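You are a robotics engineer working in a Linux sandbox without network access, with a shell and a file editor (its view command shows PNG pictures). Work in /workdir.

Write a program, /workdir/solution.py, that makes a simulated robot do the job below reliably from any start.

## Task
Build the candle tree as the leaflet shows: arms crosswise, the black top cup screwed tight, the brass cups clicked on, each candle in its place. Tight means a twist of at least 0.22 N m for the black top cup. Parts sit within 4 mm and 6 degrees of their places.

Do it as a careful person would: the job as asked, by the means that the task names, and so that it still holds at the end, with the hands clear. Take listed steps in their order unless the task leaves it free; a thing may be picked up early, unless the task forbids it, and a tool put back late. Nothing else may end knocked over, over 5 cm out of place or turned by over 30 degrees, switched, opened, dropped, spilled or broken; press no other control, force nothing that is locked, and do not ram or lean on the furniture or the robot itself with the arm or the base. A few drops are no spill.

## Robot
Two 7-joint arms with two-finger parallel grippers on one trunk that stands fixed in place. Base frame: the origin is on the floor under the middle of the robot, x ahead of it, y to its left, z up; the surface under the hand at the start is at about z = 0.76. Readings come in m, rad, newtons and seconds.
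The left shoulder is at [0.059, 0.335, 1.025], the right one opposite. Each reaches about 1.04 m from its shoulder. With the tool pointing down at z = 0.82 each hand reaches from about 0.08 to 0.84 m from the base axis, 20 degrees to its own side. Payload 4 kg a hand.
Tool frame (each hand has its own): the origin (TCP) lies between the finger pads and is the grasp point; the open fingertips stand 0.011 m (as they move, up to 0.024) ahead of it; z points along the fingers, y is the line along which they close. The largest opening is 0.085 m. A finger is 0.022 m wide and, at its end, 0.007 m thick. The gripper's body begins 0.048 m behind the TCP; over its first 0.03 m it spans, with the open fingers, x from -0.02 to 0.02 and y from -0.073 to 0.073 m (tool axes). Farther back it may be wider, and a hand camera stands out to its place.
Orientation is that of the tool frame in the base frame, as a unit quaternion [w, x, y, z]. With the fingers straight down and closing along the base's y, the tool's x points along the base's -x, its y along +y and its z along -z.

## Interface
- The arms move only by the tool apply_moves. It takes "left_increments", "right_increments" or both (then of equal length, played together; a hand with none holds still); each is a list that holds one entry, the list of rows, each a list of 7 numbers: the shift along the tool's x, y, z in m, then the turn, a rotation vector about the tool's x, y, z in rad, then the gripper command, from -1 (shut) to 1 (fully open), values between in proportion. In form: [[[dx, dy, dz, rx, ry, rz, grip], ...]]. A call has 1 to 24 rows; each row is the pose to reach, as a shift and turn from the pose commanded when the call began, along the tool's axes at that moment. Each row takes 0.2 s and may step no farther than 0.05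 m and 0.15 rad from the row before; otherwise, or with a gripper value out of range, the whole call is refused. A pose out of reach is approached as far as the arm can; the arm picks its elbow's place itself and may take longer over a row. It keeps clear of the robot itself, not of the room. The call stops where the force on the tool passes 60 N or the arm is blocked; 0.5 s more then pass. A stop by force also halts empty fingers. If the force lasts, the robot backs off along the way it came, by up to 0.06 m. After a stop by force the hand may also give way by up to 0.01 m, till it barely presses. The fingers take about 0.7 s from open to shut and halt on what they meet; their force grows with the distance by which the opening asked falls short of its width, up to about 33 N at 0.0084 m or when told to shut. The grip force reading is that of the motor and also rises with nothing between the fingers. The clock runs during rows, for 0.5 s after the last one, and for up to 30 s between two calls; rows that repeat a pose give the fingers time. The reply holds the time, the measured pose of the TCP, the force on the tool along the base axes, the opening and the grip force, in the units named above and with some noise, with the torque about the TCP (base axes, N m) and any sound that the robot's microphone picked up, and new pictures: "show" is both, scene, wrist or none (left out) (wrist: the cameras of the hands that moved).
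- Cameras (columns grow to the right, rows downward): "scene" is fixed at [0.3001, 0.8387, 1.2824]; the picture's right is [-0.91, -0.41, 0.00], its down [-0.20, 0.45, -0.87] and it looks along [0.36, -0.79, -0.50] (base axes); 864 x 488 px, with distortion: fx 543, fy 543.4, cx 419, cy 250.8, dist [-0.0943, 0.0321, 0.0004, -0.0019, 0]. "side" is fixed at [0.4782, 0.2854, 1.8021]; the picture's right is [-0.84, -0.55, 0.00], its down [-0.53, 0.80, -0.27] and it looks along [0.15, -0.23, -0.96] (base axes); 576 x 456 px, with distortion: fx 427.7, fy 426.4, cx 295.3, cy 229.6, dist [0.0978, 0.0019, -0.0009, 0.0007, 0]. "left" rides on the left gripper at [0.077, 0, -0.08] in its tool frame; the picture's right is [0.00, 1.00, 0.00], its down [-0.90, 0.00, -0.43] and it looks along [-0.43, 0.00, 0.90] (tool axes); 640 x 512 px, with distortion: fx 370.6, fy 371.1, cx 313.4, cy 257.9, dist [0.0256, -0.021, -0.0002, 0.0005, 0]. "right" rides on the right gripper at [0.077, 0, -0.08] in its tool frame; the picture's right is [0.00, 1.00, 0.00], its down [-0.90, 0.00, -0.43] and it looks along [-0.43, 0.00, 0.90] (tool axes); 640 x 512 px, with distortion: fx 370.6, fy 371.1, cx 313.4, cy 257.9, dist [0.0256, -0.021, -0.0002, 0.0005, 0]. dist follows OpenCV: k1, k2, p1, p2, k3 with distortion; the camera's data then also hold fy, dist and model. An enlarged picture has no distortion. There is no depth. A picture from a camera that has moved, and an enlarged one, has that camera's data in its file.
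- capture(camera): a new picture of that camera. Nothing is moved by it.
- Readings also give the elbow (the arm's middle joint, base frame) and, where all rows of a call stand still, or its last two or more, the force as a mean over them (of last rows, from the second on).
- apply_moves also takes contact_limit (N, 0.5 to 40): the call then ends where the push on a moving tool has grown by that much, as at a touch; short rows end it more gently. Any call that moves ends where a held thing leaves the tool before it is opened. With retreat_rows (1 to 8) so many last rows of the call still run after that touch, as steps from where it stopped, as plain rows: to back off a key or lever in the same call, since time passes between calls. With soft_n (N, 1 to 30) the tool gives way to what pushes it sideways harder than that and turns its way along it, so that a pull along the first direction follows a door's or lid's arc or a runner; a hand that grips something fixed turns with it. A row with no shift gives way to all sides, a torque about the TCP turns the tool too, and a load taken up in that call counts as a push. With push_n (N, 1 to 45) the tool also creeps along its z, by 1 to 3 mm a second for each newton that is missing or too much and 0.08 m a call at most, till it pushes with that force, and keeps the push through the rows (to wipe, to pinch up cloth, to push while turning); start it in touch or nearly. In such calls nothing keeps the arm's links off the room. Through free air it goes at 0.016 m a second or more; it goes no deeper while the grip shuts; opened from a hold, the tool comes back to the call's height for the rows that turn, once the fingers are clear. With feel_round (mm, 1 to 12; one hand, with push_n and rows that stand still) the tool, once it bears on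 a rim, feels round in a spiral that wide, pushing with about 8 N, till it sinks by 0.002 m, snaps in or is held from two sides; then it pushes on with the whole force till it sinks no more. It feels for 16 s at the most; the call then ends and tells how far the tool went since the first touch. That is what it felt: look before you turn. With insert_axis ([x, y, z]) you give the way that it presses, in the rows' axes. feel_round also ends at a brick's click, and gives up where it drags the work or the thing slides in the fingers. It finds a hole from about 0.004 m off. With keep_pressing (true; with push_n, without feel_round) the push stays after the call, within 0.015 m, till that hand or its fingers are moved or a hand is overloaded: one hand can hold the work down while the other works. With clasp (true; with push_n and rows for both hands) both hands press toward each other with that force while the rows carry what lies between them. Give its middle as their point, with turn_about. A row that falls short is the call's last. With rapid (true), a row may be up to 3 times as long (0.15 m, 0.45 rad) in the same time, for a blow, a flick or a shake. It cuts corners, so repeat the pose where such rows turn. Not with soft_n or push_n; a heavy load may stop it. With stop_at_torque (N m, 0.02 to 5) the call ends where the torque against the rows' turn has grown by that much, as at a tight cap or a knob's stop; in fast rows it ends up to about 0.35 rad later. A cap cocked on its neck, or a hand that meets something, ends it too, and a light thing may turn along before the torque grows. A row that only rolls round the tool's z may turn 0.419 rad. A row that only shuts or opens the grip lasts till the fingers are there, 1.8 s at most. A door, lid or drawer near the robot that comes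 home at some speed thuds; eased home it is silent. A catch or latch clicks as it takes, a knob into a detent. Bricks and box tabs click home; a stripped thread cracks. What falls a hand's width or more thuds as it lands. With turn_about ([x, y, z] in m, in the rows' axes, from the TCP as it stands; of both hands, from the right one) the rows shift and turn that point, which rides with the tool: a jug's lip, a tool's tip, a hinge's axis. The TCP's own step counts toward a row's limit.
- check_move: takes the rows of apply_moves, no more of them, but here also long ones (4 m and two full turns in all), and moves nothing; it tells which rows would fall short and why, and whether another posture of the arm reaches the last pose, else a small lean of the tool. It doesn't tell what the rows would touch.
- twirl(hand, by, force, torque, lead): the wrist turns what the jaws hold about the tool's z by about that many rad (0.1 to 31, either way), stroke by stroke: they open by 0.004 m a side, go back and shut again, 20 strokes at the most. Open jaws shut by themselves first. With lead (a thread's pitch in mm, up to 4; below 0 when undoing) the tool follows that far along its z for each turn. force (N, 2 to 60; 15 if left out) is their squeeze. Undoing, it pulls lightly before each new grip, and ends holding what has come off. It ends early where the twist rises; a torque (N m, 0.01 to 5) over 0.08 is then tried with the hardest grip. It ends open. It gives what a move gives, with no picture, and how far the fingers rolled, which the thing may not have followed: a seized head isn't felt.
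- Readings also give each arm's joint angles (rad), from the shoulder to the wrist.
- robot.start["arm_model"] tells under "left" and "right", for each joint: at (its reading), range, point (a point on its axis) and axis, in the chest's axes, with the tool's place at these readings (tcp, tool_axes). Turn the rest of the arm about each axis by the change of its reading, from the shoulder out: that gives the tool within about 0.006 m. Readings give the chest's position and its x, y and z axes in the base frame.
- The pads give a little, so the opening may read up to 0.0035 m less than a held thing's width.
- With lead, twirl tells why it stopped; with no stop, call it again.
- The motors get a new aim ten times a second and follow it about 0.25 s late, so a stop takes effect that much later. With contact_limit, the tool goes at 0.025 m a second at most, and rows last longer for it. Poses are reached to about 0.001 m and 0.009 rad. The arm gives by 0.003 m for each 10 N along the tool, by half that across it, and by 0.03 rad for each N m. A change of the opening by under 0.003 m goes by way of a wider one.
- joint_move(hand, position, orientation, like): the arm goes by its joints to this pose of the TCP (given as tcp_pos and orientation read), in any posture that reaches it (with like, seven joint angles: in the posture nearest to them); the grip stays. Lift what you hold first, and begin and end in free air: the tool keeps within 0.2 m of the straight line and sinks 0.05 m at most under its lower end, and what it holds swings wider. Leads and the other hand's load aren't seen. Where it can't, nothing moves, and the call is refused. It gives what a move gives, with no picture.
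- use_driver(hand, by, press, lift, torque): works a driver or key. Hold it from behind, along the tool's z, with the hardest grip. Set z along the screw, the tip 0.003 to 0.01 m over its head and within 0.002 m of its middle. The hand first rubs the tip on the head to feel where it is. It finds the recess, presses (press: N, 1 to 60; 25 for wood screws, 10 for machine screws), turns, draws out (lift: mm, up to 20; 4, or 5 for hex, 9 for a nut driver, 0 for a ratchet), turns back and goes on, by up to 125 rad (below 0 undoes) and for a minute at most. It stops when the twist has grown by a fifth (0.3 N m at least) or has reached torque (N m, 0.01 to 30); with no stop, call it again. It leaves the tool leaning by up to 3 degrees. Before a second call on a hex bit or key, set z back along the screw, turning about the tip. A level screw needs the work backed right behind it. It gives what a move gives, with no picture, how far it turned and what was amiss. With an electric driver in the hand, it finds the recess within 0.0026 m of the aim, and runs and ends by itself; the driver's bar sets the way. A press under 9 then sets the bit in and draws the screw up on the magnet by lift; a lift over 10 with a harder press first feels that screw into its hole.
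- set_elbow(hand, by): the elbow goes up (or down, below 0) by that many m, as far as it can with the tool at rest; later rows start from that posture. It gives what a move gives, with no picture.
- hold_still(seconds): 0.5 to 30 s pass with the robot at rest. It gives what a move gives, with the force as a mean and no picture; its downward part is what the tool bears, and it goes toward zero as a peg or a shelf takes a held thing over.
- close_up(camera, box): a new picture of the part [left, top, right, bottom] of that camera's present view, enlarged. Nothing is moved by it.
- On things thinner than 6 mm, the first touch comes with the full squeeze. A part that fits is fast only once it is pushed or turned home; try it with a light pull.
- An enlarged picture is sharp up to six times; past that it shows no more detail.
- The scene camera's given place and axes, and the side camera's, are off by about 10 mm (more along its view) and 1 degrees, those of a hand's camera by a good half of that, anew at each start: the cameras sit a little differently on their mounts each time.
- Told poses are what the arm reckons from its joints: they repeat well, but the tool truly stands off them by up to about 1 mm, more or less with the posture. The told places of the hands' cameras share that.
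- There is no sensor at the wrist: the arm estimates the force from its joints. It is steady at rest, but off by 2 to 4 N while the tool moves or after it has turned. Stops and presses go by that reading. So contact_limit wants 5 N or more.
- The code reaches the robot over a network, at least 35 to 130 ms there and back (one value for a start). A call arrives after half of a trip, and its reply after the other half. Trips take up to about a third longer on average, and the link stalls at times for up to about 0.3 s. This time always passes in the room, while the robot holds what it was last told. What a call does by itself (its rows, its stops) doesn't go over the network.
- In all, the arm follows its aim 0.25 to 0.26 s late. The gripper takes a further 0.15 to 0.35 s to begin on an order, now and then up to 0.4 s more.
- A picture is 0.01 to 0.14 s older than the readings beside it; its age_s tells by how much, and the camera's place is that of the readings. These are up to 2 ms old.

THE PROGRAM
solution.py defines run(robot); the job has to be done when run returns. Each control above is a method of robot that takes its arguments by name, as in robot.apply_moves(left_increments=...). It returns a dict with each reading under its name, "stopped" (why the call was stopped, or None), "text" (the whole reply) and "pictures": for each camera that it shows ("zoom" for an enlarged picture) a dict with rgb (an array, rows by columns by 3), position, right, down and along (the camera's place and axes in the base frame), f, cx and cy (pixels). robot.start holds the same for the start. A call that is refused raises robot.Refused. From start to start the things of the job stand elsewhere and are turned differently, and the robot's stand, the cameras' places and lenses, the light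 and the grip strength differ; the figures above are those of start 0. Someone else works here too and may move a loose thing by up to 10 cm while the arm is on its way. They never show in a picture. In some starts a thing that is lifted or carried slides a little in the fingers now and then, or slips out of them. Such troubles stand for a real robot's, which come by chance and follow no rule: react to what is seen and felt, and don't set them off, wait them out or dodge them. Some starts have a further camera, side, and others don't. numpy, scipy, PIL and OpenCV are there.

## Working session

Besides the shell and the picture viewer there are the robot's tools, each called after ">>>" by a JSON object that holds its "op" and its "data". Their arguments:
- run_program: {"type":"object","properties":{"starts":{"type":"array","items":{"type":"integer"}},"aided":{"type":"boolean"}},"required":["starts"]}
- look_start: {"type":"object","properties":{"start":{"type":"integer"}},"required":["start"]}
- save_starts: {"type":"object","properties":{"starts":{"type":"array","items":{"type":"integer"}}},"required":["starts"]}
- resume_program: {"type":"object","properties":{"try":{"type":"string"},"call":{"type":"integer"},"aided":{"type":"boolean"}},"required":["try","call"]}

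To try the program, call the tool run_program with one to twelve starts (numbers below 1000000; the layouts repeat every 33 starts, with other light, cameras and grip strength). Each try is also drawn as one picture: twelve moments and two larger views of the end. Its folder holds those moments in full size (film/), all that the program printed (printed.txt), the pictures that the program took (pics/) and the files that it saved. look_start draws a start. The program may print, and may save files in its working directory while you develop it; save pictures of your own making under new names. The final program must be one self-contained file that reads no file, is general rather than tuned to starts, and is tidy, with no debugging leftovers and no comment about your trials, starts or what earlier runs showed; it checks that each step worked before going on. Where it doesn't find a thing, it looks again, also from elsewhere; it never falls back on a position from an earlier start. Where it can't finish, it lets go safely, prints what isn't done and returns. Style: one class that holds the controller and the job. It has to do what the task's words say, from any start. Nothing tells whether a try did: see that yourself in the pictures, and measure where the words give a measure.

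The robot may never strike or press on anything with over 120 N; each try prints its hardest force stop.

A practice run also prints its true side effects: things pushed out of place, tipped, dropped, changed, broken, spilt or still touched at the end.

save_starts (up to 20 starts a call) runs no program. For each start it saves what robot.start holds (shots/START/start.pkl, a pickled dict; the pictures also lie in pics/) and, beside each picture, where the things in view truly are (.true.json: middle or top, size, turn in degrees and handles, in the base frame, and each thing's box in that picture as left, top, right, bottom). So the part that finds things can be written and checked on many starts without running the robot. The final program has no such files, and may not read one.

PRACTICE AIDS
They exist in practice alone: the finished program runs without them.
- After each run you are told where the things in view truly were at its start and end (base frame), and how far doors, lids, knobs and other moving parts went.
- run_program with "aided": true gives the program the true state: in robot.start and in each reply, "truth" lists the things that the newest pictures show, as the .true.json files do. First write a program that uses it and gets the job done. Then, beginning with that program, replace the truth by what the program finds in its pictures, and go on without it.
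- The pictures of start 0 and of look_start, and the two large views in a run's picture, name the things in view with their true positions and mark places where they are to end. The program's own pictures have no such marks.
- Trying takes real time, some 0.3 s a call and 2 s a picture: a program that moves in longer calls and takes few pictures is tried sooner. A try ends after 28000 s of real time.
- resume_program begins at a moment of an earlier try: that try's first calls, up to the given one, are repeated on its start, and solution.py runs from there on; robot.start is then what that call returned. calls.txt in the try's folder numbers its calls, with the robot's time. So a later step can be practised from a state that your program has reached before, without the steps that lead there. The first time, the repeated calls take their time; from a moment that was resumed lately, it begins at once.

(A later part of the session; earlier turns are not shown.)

>>> {"op": "run_program", "data": {"starts": [21,3], "aided": true}}

```text
start 21: the program ran to its end; ended at 229 s after 124 calls; force stops 0; side effects: none; picture: runs/022_start21/film.png
truly, at the start (base frame, m): candle tree base middle [0.556, 0.11, 0.831], turned -117.0 degrees; wide green bead middle [0.58, 0.501, 0.775], turned -160.0 degrees; round red bead middle [0.485, 0.342, 0.787], turned -7.0 degrees; slim white bead middle [0.551, 0.274, 0.782], turned -73.0 degrees; long wooden arm middle [0.595, 0.39, 0.786], turned 0.0 degrees; short wooden arm middle [0.595, 0.335, 0.786], turned 0.0 degrees; green taper candle middle [0.643, -0.275, 0.807], turned 104.0 degrees; green taper candle middle [0.563, -0.177, 0.807], turned 159.0 degrees; white taper candle middle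 [0.622, -0.2, 0.807], turned -77.0 degrees; white taper candle middle [0.473, -0.245, 0.807], turned -171.0 degrees; red taper candle middle [0.534, -0.075, 0.798], turned -59.0 degrees; black top cup middle [0.584, -0.044, 0.775], turned -177.0 degrees; brass candle cup middle [0.452, -0.172, 0.777], turned -36.0 degrees; brass candle cup middle [0.647, -0.028, 0.775], turned -2.0 degrees; brass candle cup middle [0.552, -0.265, 0.784], turned -92.0 degrees; brass candle cup middle [0.468, -0.029, 0.775], turned 116.0 degrees
truly, at the end (base frame, m): candle tree base middle [0.556, 0.11, 0.831], turned -117.0 degrees; wide green bead middle [0.556, 0.109, 0.797], turned 146.0 degrees; round red bead middle [0.555, 0.11, 0.84], turned -20.0 degrees; slim white bead middle [0.551, 0.274, 0.782], turned -73.0 degrees; long wooden arm middle [0.556, 0.109, 0.821], turned -27.0 degrees; short wooden arm middle [0.595, 0.335, 0.786], turned 0.0 degrees; green taper candle middle [0.643, -0.275, 0.807], turned 104.0 degrees; green taper candle middle [0.563, -0.177, 0.807], turned 159.0 degrees; white taper candle middle [0.622, -0.2, 0.807], turned -77.0 degrees; white taper candle middle [0.473, -0.245, 0.807], turned -171.0 degrees; red taper candle middle [0.534, -0.075, 0.798], turned -59.0 degrees; black top cup middle [0.584, -0.044, 0.775], turned -177.0 degrees; brass candle cup middle [0.452, -0.172, 0.777], turned -36.0 degrees; brass candle cup middle [0.647, -0.028, 0.775], turned -2.0 degrees; brass candle cup middle [0.552, -0.265, 0.784], turned -92.0 degrees; brass candle cup middle [0.468, -0.029, 0.775], turned 116.0 degrees

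start 3: the program ran to its end; ended at 202 s after 118 calls; force stops 0; side effects: none; picture: runs/022_start3/film.png
truly, at the start (base frame, m): candle tree base middle [0.721, 0.211, 0.831], turned 98.0 degrees; wide green bead middle [0.666, 0.359, 0.784], turned 1.0 degrees; round red bead middle [0.613, 0.587, 0.778], turned -44.0 degrees; slim white bead middle [0.756, 0.371, 0.782], turned -73.0 degrees; long wooden arm middle [0.541, 0.352, 0.769], turned 92.0 degrees; short wooden arm middle [0.713, 0.446, 0.786], turned 2.0 degrees; green taper candle middle [0.661, -0.229, 0.77], turned 163.0 degrees; green taper candle middle [0.6, -0.237, 0.77], turned -4.0 degrees; white taper candle middle [0.616, -0.117, 0.807], turned -158.0 degrees; white taper candle middle [0.625, 0.06, 0.77], turned -179.0 degrees; red taper candle middle [0.738, -0.156, 0.807], turned -169.0 degrees; black top cup middle [0.738, -0.093, 0.784], turned 89.0 degrees; brass candle cup middle [0.577, 0.008, 0.784], turned -118.0 degrees; brass candle cup middle [0.688, -0.257, 0.775], turned 171.0 degrees; brass candle cup middle [0.557, 0.138, 0.775], turned 98.0 degrees; brass candle cup middle [0.544, -0.088, 0.775], turned 130.0 degrees
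truly, at the end (base frame, m): candle tree base middle [0.721, 0.211, 0.831], turned 98.0 degrees; wide green bead middle [0.722, 0.21, 0.797], turned -21.0 degrees; round red bead middle [0.722, 0.211, 0.84], turned -76.0 degrees; slim white bead middle [0.756, 0.371, 0.782], turned -73.0 degrees; long wooden arm middle [0.722, 0.211, 0.821], turned -82.0 degrees; short wooden arm middle [0.713, 0.446, 0.786], turned 2.0 degrees; green taper candle middle [0.661, -0.229, 0.77], turned 163.0 degrees; green taper candle middle [0.6, -0.237, 0.77], turned -4.0 degrees; white taper candle middle [0.616, -0.117, 0.807], turned -158.0 degrees; white taper candle middle [0.625, 0.06, 0.77], turned -179.0 degrees; red taper candle middle [0.738, -0.156, 0.807], turned -169.0 degrees; black top cup middle [0.738, -0.093, 0.784], turned 89.0 degrees; brass candle cup middle [0.577, 0.008, 0.784], turned -118.0 degrees; brass candle cup middle [0.688, -0.257, 0.775], turned 171.0 degrees; brass candle cup middle [0.557, 0.138, 0.775], turned 98.0 degrees; brass candle cup middle [0.544, -0.088, 0.775], turned 130.0 degrees
```

```bash
cd /workdir && ls && wc -l src/*.py && cat src/f_job.py
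```

```text
ba.pkl
cams.pkl
found.pkl
lib0.py
pics
runs
shots
solution.py
src
start0
survey_prog.py
sv
tools
v
world
  166 src/a_geom.py
   68 src/b_parts.py
  354 src/c_vision.py
   86 src/d_map.py
  280 src/e_plan.py
  571 src/f_job.py
 1525 total
from e_plan import *  #-


class Trouble(Exception):
    """Something isn't as the robot expected it."""


class CandleTreeBuilder:
    """The controller and the job."""

    def __init__(self, robot):
        self.robot = robot
        self.reading = robot.start
        self.hands = {side: Record(side=side, opening=WIDE_OPEN, load=None, parked=False,
                                   mount=MOUNT, mount_trust=0.0) for side in SHOULDERS}
        for hand in self.hands.values():
            hand.aim = self.tool(hand)
        self.steps = places_on_tree()
        self.places = sum(self.steps, [])
        self.tree = self.ground = self.area = None
        self.loose = []

    # -----------------------------------------------------------------------------------------
    # Moving
    # -----------------------------------------------------------------------------------------

    def tool(self, hand):
        w, x, y, z = self.reading[hand.side + "_orientation"]
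        return pose_of(self.reading[hand.side + "_tcp_pos"],
                       Rotation.from_quat([x, y, z, w]).as_matrix())

    def width(self, hand):
        return self.reading[hand.side + "_width"]

    def rows(self, hand, poses):
        rows, last = [], np.zeros(3)
        for step in inverse(hand.aim) @ poses:
            rotation = turn_of(step)
            last = min(rotation, rotation - 2 * np.pi * unit(rotation), key=lambda v: norm(v - last))
            rows.append(np.r_[step[:3, 3], last, 2 * hand.opening / WIDE_OPEN - 1].tolist())
        return {hand.side + "_increments": [rows]}

    def go(self, hand, *poses, pace=0.04, turn_pace=0.14, rest=1, **how):
        """Moves straight from pose to pose; tells whether nothing stopped it."""
        steps = []
        for start, end in zip((hand.aim, *poses), poses):
            shift, rotation = end[:3, 3] - start[:3, 3], turn_of(end @ inverse(start))
            count = int(max(norm(shift) / pace, norm(rotation) / turn_pace)) + 1
            steps += [shifted(turned(start, share * rotation, start[:3, 3]), share * shift)
                      for share in np.arange(1, count + 1) / count]
        steps += steps[-1:] * rest
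        hand.parked = False
        for first in range(0, len(steps), 20):
            batch = steps[first:first + 20]
            self.reading = self.robot.apply_moves(**self.rows(hand, batch), **how)
            stop, tool = self.reading["stopped"], self.tool(hand)
            if stop or "out of reach" in self.reading["text"]:
                nearest = min(batch, key=lambda step: norm(step[:3, 3] - tool[:3, 3]))
                on_line = "row's line" in self.reading["text"]
                hand.aim = pose_of(tool[:3, 3], nearest[:3, :3]) if on_line else tool
                self.check_load(hand)
                return False
            hand.aim = batch[-1]
        self.check_load(hand)
        return True

    def check_load(self, hand):
        if hand.load and self.width(hand) < 0.55 * hand.grip.width:
            name, hand.load = hand.load.form.name, None
            raise Trouble(f"the {name} slipped out of the fingers")

    def settle(self, hand, goal, tolerance=0.4 * MM):
        """Goes to a pose nearby and corrects what the arm lags behind its aim."""
        self.go(hand, goal)
        for _ in range(4):
            tool = self.tool(hand)
            if norm(goal[:3, 3] - tool[:3, 3]) < tolerance:
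                break
            hand.aim = pose_of(tool[:3, 3], turn(0.3 * turn_of(tool @ inverse(goal))) @ goal[:3, :3])
            self.go(hand, goal, rest=0)
        if norm(goal[:3, 3] - self.tool(hand)[:3, 3]) > 3 * MM:
            raise Trouble(f"the {hand.side} hand didn't get to its aim")

    def set_fingers(self, hand, opening):
        hand.opening = opening
        self.go(hand, hand.aim, rest=2)

    def outfit(self, hand, grip=None, load=None):
        """Points on a hand and on what it holds, in the tool's frame."""
        opening = grip.gape if grip else WIDE_OPEN
        points = np.vstack(hand_skin(opening, grip.width if grip else 0.0))
        return np.r_[points, placed(load.pose, load.form.skin[::5])] if load else points

    def travel(self, hand, goal, points):
        way = route(self.scene(), hand.side, hand.aim, goal, points)
        if not self.go(hand, way[0], *way, rest=2):
            raise Trouble(f"the {hand.side} hand was held up on its way")

    def rise(self, hand):
        points = self.outfit(hand, hand.grip, hand.load)
        self.go(hand, raised(self.scene(), hand.aim, points, 0.03), pace=0.02)

    def perch(self, hand, eye, azimuth=0.0):
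        """The tool pose that puts a hand's camera at a place, looking straight down."""
        return pose_of(eye, facing(azimuth, 0.448)) @ pose_of(-MOUNT[:3, 3])

    def park(self, hand):
        """Takes a hand out of the way, and its arm out of a contorted posture."""
        if hand.parked:
            return
        rest = self.perch(hand, (0.55, 1.7 * SHOULDERS[hand.side][1], TABLE + 0.42))
        way = route(self.scene(), hand.side, hand.aim, rest, self.outfit(hand))
        arrived = self.go(hand, way[0], *way)
        joints = np.abs(self.reading[hand.side + "_joint angles"])
        if not arrived or joints[[0, 2, 4, 6]].max() > 1.7:
            self.unwind(hand, rest)
        hand.parked = True

    def unwind(self, hand, pose):
        x, y, z, w = Rotation.from_matrix(pose[:3, :3]).as_quat().tolist()
        try:
            self.reading = self.robot.joint_move(hand=hand.side, position=pose[:3, 3].tolist(),
                                                 orientation=[w, x, y, z],
                                                 like=[0, 0.3, 0, 1.6, 0, 0.8, 0])
        except self.robot.Refused:
            return
        hand.aim = self.tool(hand) if self.reading["stopped"] else pose

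    def enlist(self, side):
        """Gives the table over to one hand."""
        for hand in self.hands.values():
            if hand.side != side:
                self.park(hand)
        return self.hands[side]

    # -----------------------------------------------------------------------------------------
    # Looking
    # -----------------------------------------------------------------------------------------

    def built(self, frame=None, places=None):
        """The base and the parts on it."""
        frame = self.tree if frame is None else frame
        places = [place for place in self.places if place.filled] if places is None else places
        return [Record(form=BASE, pose=frame)] + [Record(form=place.form, pose=frame @ place.local)
                                                  for place in places]

    def scene(self, without=None):
        if self.ground is None:
            return scene_of(np.full(MAP_SIZE, 0.22, np.float32), [])
        return scene_of(self.ground, self.built() + [p for p in self.loose if p is not without])

    def look(self, hand, point=None, radius=None):
        """A view from a hand's camera, enlarged round a point if one is given."""
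        tool = self.tool(hand)
        if point is None:
            picture = self.robot.capture(camera=hand.side)["pictures"][hand.side]
        else:
            camera = Record(pose=tool @ hand.mount, lens=hand.lens)
            depth = max((point - camera.pose[:3, 3]) @ camera.pose[:3, 2], 0.05)
            half = hand.size * np.clip(radius * hand.lens[0, 0] / depth / hand.size[1], 0.085, 0.49)
            middle = np.clip(project(camera, point), half, hand.size - half)
            box = np.r_[middle - half, middle + half].astype(int).tolist()
            picture = self.robot.close_up(camera=hand.side, box=box)["pictures"]["zoom"]
        return situate(view_of(picture), hand.mount, tool, self.width(hand), hand.tone)

    def look_at(self, hand, part):
        """An enlarged view of a part, without the pixels of what stands before it."""
        middle = middle_of(part)
        view = self.look(hand, middle, part.form.reach + 0.012)
        eye, foot = view.pose[:3, 3], underside(part)
        for other in self.built() + self.loose:
            for body in other.form.solids if norm(middle_of(other) - middle) > MM else []:
                points = placed(other.pose, body.edges[:, :3])
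                nearer = norm(points - eye).min() < norm(middle - eye)
                if nearer and points[:, 2].max() > foot + 9 * MM:
                    points[:, 2] = np.maximum(points[:, 2], foot)
                    paint(view.clear, view, points, 0)
        return view

    def sight(self, hand, part):
        """Where a part is, seen from where the hand is; None if it isn't about where it should."""
        view = self.look_at(hand, part)
        seen = fit(part.form, part.pose, [view], (5, 3, 2, 1.2, 0.8), (4, 4, 1, 0.05, 0.05, 0.05))
        view.mask = np.uint8(tinted(part.form.colour, view, view.levels[0]))
        log("   sight cover %.2f" % cover(seen, view))  #d
        return seen if seen.quality > 0.3 and cover(seen, view) > 0.1 else None

    def circle(self, middle, distance):
        """Takes a camera to three places round a point; yields its hand at each."""
        side = min(SHOULDERS, key=lambda side: norm(middle - SHOULDERS[side])
                   + 0.1 * self.hands[side].parked)
        hand, azimuth, scene = self.enlist(side), bearing(side, middle), self.scene()
        hand.opening, points = WIDE_OPEN, self.outfit(hand)
        for offset in ((-0.15, 0.5, 1), (-0.48, 0, 1), (-0.15, -0.5, 1)):
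            for far in np.arange(distance, 0.4, 0.01):
                perch = self.perch(hand, middle + far * turn(UP * azimuth) @ offset, azimuth)
                if np.allclose(raised(scene, perch, points), perch):
                    break
            self.travel(hand, perch, points)
            yield hand

    def examine(self, part):
        """Settles from near by how a part lies."""
        views = [self.look_at(hand, part)
                 for hand in self.circle(middle_of(part), 0.15 + 0.8 * part.form.reach)]
        angle = heading(part.pose[:3, 0 if part.form.sort == "arm" else 2])
        others = attitudes(part.form, middle_of(part), angle, lean(part.pose) > 0.5)
        seen = best_fit(part.form, [part.pose] + others, views)
        seen = fit(part.form, seen.pose, views, (1.5, 1, 0.8), (3, 3, 3, 0.2, 0.2, 0.2))
        if seen.quality < 0.3:
            raise Trouble(f"the {part.form.name} isn't where it was seen")
        part.pose, part.sure = at_rest(seen), True

    def measure_post(self):
        """Finds which way the square post is turned, and picks the long arm's direction."""
        middle = self.tree[:3, 3] + 0.09 * UP
        views = [self.look(hand, middle, 0.032) for hand in self.circle(middle, 0.17)]
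        spread = (3, 3, 0.5, 0.002, 0.002, 0.15)
        place = fit(POST, self.tree, views, (4, 3, 2), spread).pose
        tries = [fit(POST, place @ spin(angle), views, (1, 0.7, 0.5, 0.4), spread)
                 for angle in np.arange(10) * np.pi / 20]
        pose = max(tries, key=lambda each: each.evidence).pose
        frames = [pose_of((*pose[:2, 3], TABLE)) @ spin(heading(pose[:3, 0]) + quarter * np.pi / 2)
                  for quarter in (0, 1)]
        self.tree = min(frames, key=self.awkwardness)

    def awkwardness(self, frame):
        """How hard a tree's studs are to reach, and how much it overhangs loose parts."""
        *rest, cups, _ = self.steps
        scene = scene_of(self.ground, self.built(frame, sum(rest, [])))
        arm = Record(form=LONG_ARM, pose=frame)
        return (sum(min(access(scene, cup, True), 10) for cup in self.built(frame, cups)[1:])
                + sum(40 * max(0.06 - gap(arm, part), 0) for part in self.loose))

    def locate_tree(self, hand, point=None):
        """Corrects the tree's pose by a whole view, then by an enlarged one round a point."""
        form = assembly(self.built(np.eye(4)))
        looks = [(None, (6, 4, 3, 2, 1.2), (5, 5, 0.7, 0.002, 0.002, 0.05))]
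        if point is not None:
            looks.append((point, (1.5, 1, 0.6, 0.4), (1, 1, 0.5, 0.001, 0.001, 0.005)))
        for point, reaches, spread in looks:
            view = self.look(hand, point, 0.03)
            if hand.load:
                held = Record(form=hand.load.form, pose=view.tool @ hand.load.pose)
                view.clear[grown(shadow_of([held], view), 4) > 0] = 0
            if not self.steps[1][0].filled:
                spread = (*spread[:5], 0.001)
            seen = fit(form, self.tree, [view], reaches, spread)
            if seen.quality < 0.25 and point is None:
                raise Trouble("the tree isn't where it was")
            self.tree = pose_of(seen.pose[:3, 3]) @ spin(heading(seen.pose[:3, 0]))

    def look_in_hand(self, hand):
        """Corrects the pose of the held part in the fingers."""
        load = hand.load
        view = self.look(hand, placed(self.tool(hand), middle_of(load)), load.form.reach + 0.006)
        view.pose = hand.mount
        seen = fit(load.form, load.pose, [view], (5, 3, 2, 1.2, 0.8, 0.5),
                   (5, 0.4, 5, 0.015, 0.15, 0.015))
        if seen.quality < 0.25:
            raise Trouble(f"the {load.form.name} isn't held as it should be")
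        load.pose = seen.pose

    def sweep(self, hand):
        """Views of a hand's half of the table from above."""
        across = 0.12 if hand.side == "left" else -0.08
        eyes = [(x, across + np.sign(across) * y, TABLE + 0.42) for x, y in (
            (0.45, 0.4), (0.45, 0.2), (0.45, 0), (0.7, 0), (0.7, 0.2), (0.7, 0.4))]
        hand.opening, views, tools = WIDE_OPEN, [], []
        for eye in eyes:
            self.travel(hand, self.perch(hand, eye), self.outfit(hand))
            views.append(view_of(self.robot.capture(camera=hand.side)["pictures"][hand.side]))
            tools.append(self.tool(hand))
        self.park(hand)
        if hand.mount_trust < 0.85:
            hand.mount, hand.mount_trust = find_mount(views)
            hand.lens, hand.size = views[0].lens, views[0].size
            hand.tone = np.median([tones(view.levels[3][:40]) for view in views], (0, 1, 2))
        return [situate(view, hand.mount, tool, WIDE_OPEN, hand.tone)
                for view, tool in zip(views, tools)]

    def survey(self):
        """Finds the base, the loose parts and what else is on the table."""
        hands = sorted(self.hands.values(), key=lambda hand: hand.parked)
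        views = [view for hand in hands for view in self.sweep(hand)]
        if self.tree is None:
            bases = [base for base in find(BASE, views, 1, []) if base.rank > 0.3]
            if not bases:
                raise Trouble("the base isn't to be seen")
            self.tree = pose_of((*bases[0].pose[:2, 3], TABLE))
        self.loose = []
        wanted = [place.form for place in self.places if not place.filled]
        for form in {form.name: form for form in wanted}.values():
            count = sum(each is form for each in wanted)
            for part in find(form, views, count, self.built() + self.loose)[:count]:
                if part.rank > 0.2:
                    part.pose = at_rest(part)
                    part.sure = form.sort != "arm" and lean(part.pose) < 0.01 and part.rank > 0.4
                    self.loose.append(part)
        self.ground, self.area = ground_of(views, self.built() + self.loose)

    # -----------------------------------------------------------------------------------------
    # Handling parts
    # -----------------------------------------------------------------------------------------

    def choose(self, ways):
        """The first of some transfers that an arm can follow from where it is."""
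        for way in ways[:12]:
            hand, scene = self.enlist(way.side), self.scene(way.part)
            load = Record(form=way.part.form, pose=inverse(way.grip.pose))
            poses = (route(scene, way.side, hand.aim, way.pick, self.outfit(hand, way.grip))
                     + route(scene, way.side, way.pick, way.goal @ way.grip.pose,
                             self.outfit(hand, way.grip, load)))
            if "short" not in self.robot.check_move(**self.rows(hand, poses))["text"]:
                return way
        return None

    def take(self, way):
        """Grips a loose part, looking at it from above and once more before the fingers shut."""
        hand, part, pick = self.enlist(way.side), way.part, way.pick
        hand.grip, hand.opening = way.grip, way.grip.gape
        points = self.outfit(hand, way.grip)
        above = raised(self.scene(), pick, points, 0.04)
        self.travel(hand, above, points)
        for height in (above[2, 3] - pick[2, 3], 0):
            seen = self.sight(hand, part)
            if seen is None:
                raise Trouble(f"the {part.form.name} isn't where it was")
            seen.pose = at_rest(seen)
            correction = displacement(part, seen)
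            pick, part.pose = correction @ pick, correction @ part.pose
            self.settle(hand, shifted(pick, UP * height), 0.8 * MM)
            if height and not self.go(hand, shifted(pick, 2 * MM * UP), contact_limit=8):
                if self.tool(hand)[2, 3] > pick[2, 3] + 4 * MM:
                    raise Trouble(f"the hand met something over the {part.form.name}")
        self.set_fingers(hand, 0.0)
        if not -4.5 * MM < self.width(hand) - way.grip.width < 3 * MM:
            raise Trouble(f"the fingers didn't get hold of the {part.form.name}")
        hand.load = Record(form=part.form, pose=inverse(way.grip.pose))
        self.loose = [other for other in self.loose if other is not part]
        return hand

    def let_go(self, hand):
        hand.load = None
        self.set_fingers(hand, hand.grip.gape)

    def set_down(self, hand, goal):
        """Lays the held part on the table."""
        form, put = hand.load.form, goal @ inverse(hand.load.pose)
        points = self.outfit(hand, hand.grip, hand.load)
        self.travel(hand, shifted(put, 0.02 * UP), points)
        self.settle(hand, shifted(put, 0.012 * UP), MM)
        self.go(hand, put, pace=0.002, contact_limit=6)
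        self.let_go(hand)
        part = Record(form=form, pose=goal, sure=form.sort != "arm" and lean(goal) < 0.01)
        part.pose = at_rest(part)
        self.loose.append(part)
        self.rise(hand)

    def set_aside(self, part):
        """Moves a part to where there is room, upright if that can be done."""
        if not part.sure:
            self.examine(part)
        scene = self.scene(part)
        spots = free_spots(scene, self.area, part, self.tree[:3, 3])
        for lying, spot in product((False, True), spots):
            goals = resting_poses(scene, part.form, spot, lying)
            way = len(goals) and self.choose(transfers(scene, part, goals, grips(part.form, False)))
            if way:
                self.set_down(self.take(way), way.goal)
                return True
        return False

    def short_of(self, hand, seat):
        return self.tool(hand)[2, 3] - seat[2, 3]

    def feel_in(self, hand, force):
        self.go(hand, hand.aim, rest=2, push_n=force, feel_round=3,
                insert_axis=(-hand.aim[2, :3]).tolist())

    def line_up(self, hand, place, local):
        """Brings the held part just over its place; returns the tool's pose at the seat."""
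        seat = self.tree @ local @ inverse(hand.load.pose)
        points = self.outfit(hand, hand.grip, hand.load)
        aside = seat[:3, 1] if place.form.sort == "arm" else np.cross(seat[:3, 1], UP)
        vantage = shifted(seat, (place.depth + 0.02) * UP + 0.04 * aside)
        self.travel(hand, raised(self.scene(), vantage, points), points)
        self.look_in_hand(hand)
        self.locate_tree(hand, (self.tree @ local)[:3, 3] + place.depth * UP)
        seat = self.tree @ local @ inverse(hand.load.pose)
        self.go(hand, shifted(seat, UP * self.short_of(hand, seat)))
        self.go(hand, shifted(seat, UP * (place.depth + 0.012)), pace=0.015)
        self.look_in_hand(hand)
        seat = self.tree @ local @ inverse(hand.load.pose)
        self.settle(hand, shifted(seat, UP * (place.depth + 0.003)))
        return seat

    def lower(self, hand, height, pace, limit=7):
        """Lowers a hand to a height or till it bears on something."""
        drop = self.tool(hand)[2, 3] - height
        return drop < 0 or self.go(hand, shifted(hand.aim, -UP * drop), pace=pace,
                                   contact_limit=limit)

    def slide_on(self, hand, place, seat):
        """Lowers the held part onto its place; tells whether it got far enough."""
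        left = {"cup": 6.5 * MM}.get(place.form.sort, 3 * MM)
        entered = seat[2, 3] + max(place.depth - 0.024, 0)
        if not self.lower(hand, entered, 0.002) and self.short_of(hand, seat) > left:
            self.feel_in(hand, 8)
        if self.short_of(hand, seat) > left:
            self.lower(hand, seat[2, 3], 0.005)
        return self.short_of(hand, seat) < left

    def click_on(self, hand, seat):
        """Presses a brass cup home by small steps, so that the tree can't tip."""
        for _ in range(8):
            if "snap" in self.reading["text"]:
                break
            self.go(hand, shifted(hand.aim, -1.5 * MM * UP))
        clicked = "snap" in self.reading["text"]
        self.go(hand, shifted(hand.aim, UP * (self.tool(hand)[2, 3] - hand.aim[2, 3])))
        return clicked

    def screw_on(self, hand, place):
        """Turns the top cup stroke by stroke, till the whole tree turns with it."""
        axis = self.tree[:3, 3]
        start = shifted(hand.aim, -1.5 * MM * UP)
        self.go(hand, *(turned(start, -UP * angle, axis) for angle in np.linspace(0, 1.3, 6)))
        self.let_go(hand)
        side, grip, first, sweep = best_stroke(self.scene(), (self.tree @ place.local)[:3, 3])
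        place.filled = True
        self.rise(hand)
        hand = self.enlist(side)
        hand.grip, hand.opening = grip, grip.gape
        done, yaw = 1.3, None

        def arc(start, end):
            level = place.local[2, 3] + max(25.5 - done, 0) * PITCH
            return [pose_of(self.tree[:3, 3] + UP * (level - angle * PITCH)) @ spin(first - angle)
                    @ grip.pose for angle in np.linspace(start, end, int(abs(end - start) / 0.135) + 2)]

        points = self.outfit(hand, grip)
        self.travel(hand, raised(self.scene(), arc(0, 0)[0], points), points)
        self.locate_tree(hand)
        yaw = heading(self.tree[:3, 0])
        self.go(hand, arc(0, 0)[0], contact_limit=8)
        while done < 45:
            self.settle(hand, arc(0, 0)[0], 0.7 * MM)
            self.set_fingers(hand, 0.0)
            if abs(self.width(hand) - grip.width) > 4 * MM:
                break
            angle = stops = 0
            while angle < sweep - 0.05:
                end = min(sweep, angle + max(21 - done - angle, 0.35))
                free = self.go(hand, *arc(angle, end)[1:], turn_pace=0.14 if end - angle > 0.4 else 0.06,
                               stop_at_torque=0.5)
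                angle += wrapped(first - heading((self.tool(hand) @ inverse(grip.pose))[:3, 0]) - angle - 2.7) + 2.7
                self.locate_tree(hand)
                stops += not free
                log("   screw", done + angle, stops, wrapped(yaw - heading(self.tree[:3, 0])))  #d
                if wrapped(yaw - heading(self.tree[:3, 0])) > 0.03 or stops > 2:
                    self.let_go(hand)
                    self.rise(hand)
                    return
            done += angle
            self.set_fingers(hand, grip.gape)
            self.go(hand, *arc(angle, 0)[1:], rest=0)
        place.filled = False
        raise Trouble("the black top cup doesn't tighten")

    def mount(self, way, place):
        """Takes a part and fits it to the tree."""
        local = inverse(self.tree) @ way.goal
        hand = self.take(way)
        for _ in range(3):
            seat = self.line_up(hand, place, local)
            if self.slide_on(hand, place, seat):
                if place.form is TOP_CUP:
                    return self.screw_on(hand, place)
                if place.form is not BRASS_CUP or self.click_on(hand, seat):
                    break
            self.rise(hand)
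        else:
            raise Trouble(f"the {place.form.name} doesn't go on")
        self.let_go(hand)
        place.filled = True
        self.rise(hand)
        if not self.sight(hand, Record(form=place.form, pose=self.tree @ place.local)):
            log("   NOT SEEN IN PLACE")  #d

    # -----------------------------------------------------------------------------------------
    # The job
    # -----------------------------------------------------------------------------------------

    def shadowed(self):
        """The loose parts that the tree's arms would shut in."""
        def turn_of_form(form):
            return [any(place.form is form for place in step) for step in self.steps].index(True)

        for part in self.loose:
            due = turn_of_form(part.form)
            if due > 1 and norm((middle_of(part) - self.tree[:3, 3])[:2]) < 0.2:
                tree = self.built(places=sum(self.steps[:due + (len(self.steps[due]) > 1)], []))
                later = [other for other in self.loose if turn_of_form(other.form) > due]
                if access(scene_of(self.ground, tree + later), part, False) > 5:
                    yield part

    def advance(self, step):
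        """Fits one part, or moves one so that this can be done."""
        place = max((place for place in step if not place.filled),
                    key=lambda place: norm((self.tree @ place.local)[:2, 3] - (0, -0.2)))
        if place.form is LONG_ARM and any(self.set_aside(part) for part in self.shadowed()):
            return
        parts = [part for part in self.loose if part.form is place.form]
        if not parts:
            raise Trouble(f"no {place.form.name} is to be seen")
        goals = self.tree @ place.local @ symmetries(place.form)[:len(SPINS)]
        ways = sorted((way for part in parts for way in transfers(
            self.scene(part), part, goals, grips(place.form, True), 5 * (place.form is TOP_CUP))),
            key=lambda way: way.cost)
        part = ways[0].part if ways else parts[0]
        if not part.sure:
            return self.examine(part)
        way = self.choose([way for way in ways if way.part.sure])
        if way:
            return self.mount(way, place)
        nearest = sorted(self.loose, key=lambda other: gap(other, part))
        if not any(self.set_aside(other) for other in [part] + nearest[:4]):
            raise Trouble(f"there is no way to take the {place.form.name}")

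    def face_forward(self):
        """Rolls the hands so that their cameras are on the side away from the robot."""
        for hand in self.hands.values():
            wrist = self.reading[hand.side + "_joint angles"][6] * (-1 if hand.side == "left" else 1)
            roll = wrist + wrapped(twist_of(hand.side, hand.aim) - wrist)
            self.go(hand, hand.aim @ spin(roll / 2), hand.aim @ spin(roll), rest=0)

    def back_off(self):
        for hand in self.hands.values():
            if not hand.parked and hasattr(hand, "grip"):
                if not hand.load:
                    self.set_fingers(hand, max(hand.opening, hand.grip.gape))
                self.rise(hand)
                if hand.load:
                    raise RuntimeError("still holding")

    def build(self):
        self.face_forward()
        self.survey()
        self.measure_post()
        self.carry_on()

    def carry_on(self):
        troubles = 0
        for _ in range(60):
            steps = [step for step in self.steps if not all(place.filled for place in step)]
            if not steps or troubles > 3:
                break
            try:
                self.advance(steps[0])
            except Trouble as trouble:
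                troubles += 1
                print(f"Looking again, as {trouble}.")
                self.back_off()
                self.survey()
        for hand in self.hands.values():
            self.park(hand)


def run(robot):
    CandleTreeBuilder(robot).build()
```

```bash
cd /workdir && cat src/a_geom.py src/b_parts.py
```

```text
"""Builds the candle tree of the leaflet with two arms and their hand cameras."""
from functools import cache
from itertools import product
from types import SimpleNamespace as Record

import cv2
import numpy as np
from scipy.spatial.transform import Rotation

UP = np.array([0.0, 0.0, 1.0])
MM = 0.001
TABLE = 0.76


# ---------------------------------------------------------------------------------------------
# Poses (4 x 4 matrices)
# ---------------------------------------------------------------------------------------------

def norm(vectors):
    return np.linalg.norm(vectors, axis=-1)


def unit(vectors):
    return vectors / (norm(vectors)[..., None] + 1e-12)


def turn(vector):
    return Rotation.from_rotvec(np.array(vector, float)).as_matrix()


def turn_of(matrix):
    return Rotation.from_matrix(matrix[..., :3, :3]).as_rotvec()


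def pose_of(position=(0, 0, 0), axes=np.eye(3)):
    pose = np.eye(4)
    pose[:3, :3], pose[:3, 3] = axes, position
    return pose


def inverse(pose):
    return np.linalg.inv(pose)


def placed(pose, points):
    return np.asarray(points) @ pose[:3, :3].T + pose[:3, 3]


def shifted(pose, shift):
    return pose_of(shift) @ pose


def turned(pose, vector, about):
    axes = turn(vector)
    return pose_of(about - axes @ about, axes) @ pose


def spin(angle):
    return pose_of(axes=turn(UP * angle))


def heading(vector):
    return np.arctan2(vector[..., 1], vector[..., 0])


def wrapped(angle, period=2 * np.pi):
    return (angle + period / 2) % period - period / 2


def lean(pose):
    return np.arccos(np.clip(pose[2, 2], -1, 1))


def swing(start, end):
    """The shortest turn that takes one direction to another."""
    axis = np.cross(start, end)
    return unit(axis) * np.arctan2(norm(axis), start @ end)


# ---------------------------------------------------------------------------------------------
# Shapes
# ---------------------------------------------------------------------------------------------

def solid(profile, creases=(), core=(0, 0), at=(0, 0), facets=16, weight=1, hollow=False):
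    """A profile of (radius, height) in mm, swept round a rectangle, as samples of its edges."""
    profile = np.array(profile, float)
    angles = (np.arange(4)[:, None] + np.linspace(0, 1, facets + 1)).ravel() * np.pi / 2
    hubs = np.repeat([(1, 1), (-1, 1), (-1, -1), (1, -1)], facets + 1, 0) * core + at
    if not any(core):
        angles = np.arange(4 * facets) * np.pi / 2 / facets
        hubs = hubs[:len(angles)]
    spokes = np.stack([np.cos(angles), np.sin(angles), 0 * angles], 1)
    mesh = (np.pad(hubs, ((0, 0), (0, 1)))[:, None] + spokes[:, None] * profile[:, :1]
            + UP * profile[:, 1:])
    slopes = unit(np.diff(profile, axis=0))
    faces = unit(spokes + np.roll(spokes, -1, 0))[:, None] * slopes[:, 1:] - UP * slopes[:, :1]
    edges = []
    for k in range(len(mesh)):
        for j in range(len(slopes)):
            if j and slopes[j - 1, 0] * slopes[j, 1] > slopes[j - 1, 1] * slopes[j, 0]:
                edges.append((mesh[k - 1, j], mesh[k, j], *faces[k - 1, j - 1:j + 1], j in creases))
            if slopes[j, 1] > 0.1:
                edges.append((mesh[k, j], mesh[k, j + 1], faces[k - 1, j], faces[k, j], False))
    samples = []
    for start, end, one, other, crease in edges:
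        length = norm(end - start)
        count = int(np.ceil(length / 2.5))
        samples += [[*(start + (end - start) * (i + 0.5) / count) * MM, *(end - start) / length,
                     *one, *other, crease, weight * length / count] for i in range(count)]
    section = np.zeros((600, 300), np.uint8)
    if not hollow:
        cv2.fillPoly(section, [np.int32(np.round((profile + [0, 1]) * 4))], 1)
    return Record(edges=np.array(samples), core=np.array(core) * MM, at=np.r_[at, 0] * MM,
                  section=cv2.erode(section, np.ones((3, 3))) > 0)


def within(solids, points):
    """Which of the points, given in the shape's own frame, lie in its material."""
    found = np.zeros(points.shape[:-1], bool)
    for body in solids:
        x, y, z = np.moveaxis(points - body.at, -1, 0)
        radius = np.hypot(np.maximum(abs(x) - body.core[0], 0), np.maximum(abs(y) - body.core[1], 0))
        found |= body.section[np.clip(z * 4000 + 4.5, 0, 599).astype(int),
                              np.minimum(radius * 4000 + 0.5, 299).astype(int)]
    return found


def shape(*solids, reversible=False, **facts):
    edges = np.vstack([body.edges for body in solids])
    low, high = edges[:, :3].min(0), edges[:, :3].max(0)
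    grid = np.stack(np.meshgrid(*map(np.arange, low, high, [2 * MM] * 3)), -1).reshape(-1, 3)
    middle = UP * high[2] / 2
    return Record(solids=solids, edges=edges, skin=np.r_[edges[:, :3], grid[within(solids, grid)]],
                  height=high[2], middle=middle, reach=norm(edges[:, :3] - middle).max(),
                  reversible=reversible, **facts)


def assembly(parts):
    """Upright parts, square to each other, as one shape. Those with play only hide the others."""
    solids = []
    for part in parts:
        axes = part.pose[:3, :3]
        for body in part.form.solids:
            edges = body.edges[:0 if part.form.sort in ("bead", "candle") else None].copy()
            edges[:, :12] = (edges[:, :12].reshape(-1, 3) @ axes.T).reshape(-1, 12)
            edges[:, :3] += part.pose[:3, 3]
            solids.append(Record(edges=edges, core=np.abs(axes[:2, :2] @ body.core),
                                 at=placed(part.pose, body.at), section=body.section))
    return shape(*solids, sort="base", name="tree")


def outline(form, pose, eye):
    """Visible edge points of a shape, their outward normals, lengths and which are silhouette."""
    eye = placed(inverse(pose), eye)
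    edges = form.edges
    rays = unit(eye - edges[:, :3])
    front = (rays[:, None] * edges[:, 6:12].reshape(-1, 2, 3)).sum(2) > 0
    rim = front[:, 0] != front[:, 1]
    keep = np.flatnonzero(rim | front.all(1) & (edges[:, 12] > 0))
    steps = np.geomspace(0.8 * MM, max(50 * MM, 0.8 * form.height), 24)[:, None]
    keep = keep[~within(form.solids, edges[keep, None, :3] + rays[keep, None] * steps).any(1)]
    edges = edges[keep]
    normals = unit(np.cross(edges[:, 3:6], rays[keep]))
    normals *= np.sign((normals * (edges[:, 6:9] + edges[:, 9:12])).sum(1) + 1e-9)[:, None]
    lengths = edges[:, 13] * norm(np.cross(edges[:, 3:6], rays[keep]))
    return placed(pose, edges[:, :3]), normals @ pose[:3, :3].T, lengths, rim[keep]
from a_geom import *  #-


def bead(outside, rings, **facts):
    top = outside[-1][1]
    bore = [(6.3, top / 2), (6.3, 2), (7.8, 0)]
    profile = bore + outside + [(radius, top - level) for radius, level in bore[::-1]]
    creases = [index for ring in rings for index in (ring, len(profile) - 1 - ring)]
    return shape(solid(profile, creases), sort="bead", **facts)


def cup(outside, **facts):
    profile = [(0, 0), *outside, (14, 12), (14, 30), (12.1, 30), (10.6, 27), (10.6, 12), (0, 12)]
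    return shape(solid(profile, (4, 6, 7)), sort="cup", width=28 * MM, **facts)


def candle(colour):
    profile = [(0, 0), (9, 0), (10.2, 2), (10.2, 66), (8.1, 71.5), (2.4, 76.3), (0, 76.3)]
    return shape(solid(profile, facets=10), sort="candle", colour=colour, radius=10.2 * MM,
                 width=20.4 * MM, name=colour + " candle")


def arm(span, name):
    bar = solid([(0, 0), (7.2, 0), (7.2, 10), (0, 10)], (2,), (span + 6.6, 6.6), facets=5)
    hole = solid([(1, 10), (0, 10), (0, 0)], (1,), (4.35, 4.35), facets=1, weight=2, hollow=True)
    studs = [solid([(0, 10), (3, 10), (3, 18), (0, 18)], (2,), at=(x, 0), facets=5, weight=3)
             for x in (-span, span)]
    return shape(bar, hole, *studs, sort="arm", colour="walnut", radius=14 * MM, width=28 * MM,
                 span=span * MM, name=name)


BASE = shape(solid([(0, 0), (70, 0), (70, 9.3), (68.6, 10.5), (12, 22), (0, 22)], facets=24),
             solid([(0, 24), (0, 124)], core=(4, 4), facets=1),
             solid([(3.6, 140.5), (3.05, 142), (0, 142)], (1,), facets=6),
             sort="base", colour="slate", radius=70 * MM, width=8 * MM, name="base")
POST = shape(*BASE.solids[1:], sort="base", name="post")
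GREEN_BEAD = bead([(18.3, 0), (19.9, 3.2), (20, 13), (12, 30)], (1, 2, 3), colour="green",
                  radius=20 * MM, width=40 * MM, name="green bead")
RED_BEAD = bead([(11, 0), (17, 6), (19.5, 13), (19.5, 23), (17, 30), (11, 36)], (1, 2, 3),
                colour="red", radius=19.5 * MM, width=39 * MM, name="red bead", reversible=True)
WHITE_BEAD = bead([(11.5, 0), (13, 2), (13, 24), (11.5, 26)], (1, 2), colour="white",
                  radius=13 * MM, width=26 * MM, name="white bead", reversible=True)
LONG_ARM, SHORT_ARM = arm(98, "long arm"), arm(60, "short arm")
TOP_CUP = cup([(9, 0), (9, 9.5), (15.2, 9.5), (17.5, 12)], colour="black", radius=17.5 * MM,
              name="black top cup")
BRASS_CUP = cup([(8.5, 0), (8.5, 9.5), (18.5, 9.5), (21, 12)], colour="brass", radius=21 * MM,
                name="brass cup")
GREEN_CANDLE, WHITE_CANDLE, RED_CANDLE = candle("green"), candle("white"), candle("red")


def fingertip(opening):
    """How far the fingertips stand ahead of the TCP."""
    return np.interp(opening, (0, 0.03, 0.04, 0.055, 0.07, 0.085),
                     (0.0243, 0.0235, 0.0224, 0.02, 0.0163, 0.0111))


def finger_boxes(opening):
    """Pad, finger and knuckle of the finger on the tool's +y side, as pairs of corners."""
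    inner, tip = opening / 2, fingertip(opening)
    knuckle = 0.062 + 0.13 * opening
    return [((-0.011, inner, tip - 0.038), (0.011, inner + 0.007, tip)),
            ((-0.008, inner + 0.007, tip - 0.038), (0.008, inner + 0.013, tip - 0.005)),
            ((-0.014, inner + 0.002, tip - 0.06), (0.014, inner + 0.032, tip - 0.038)),
            ((-0.02, 0.0, -0.095), (0.02, knuckle, tip - 0.058))]


def corners(low, high):
    return np.stack(np.meshgrid(*zip(low, high)), -1).reshape(-1, 3)
```

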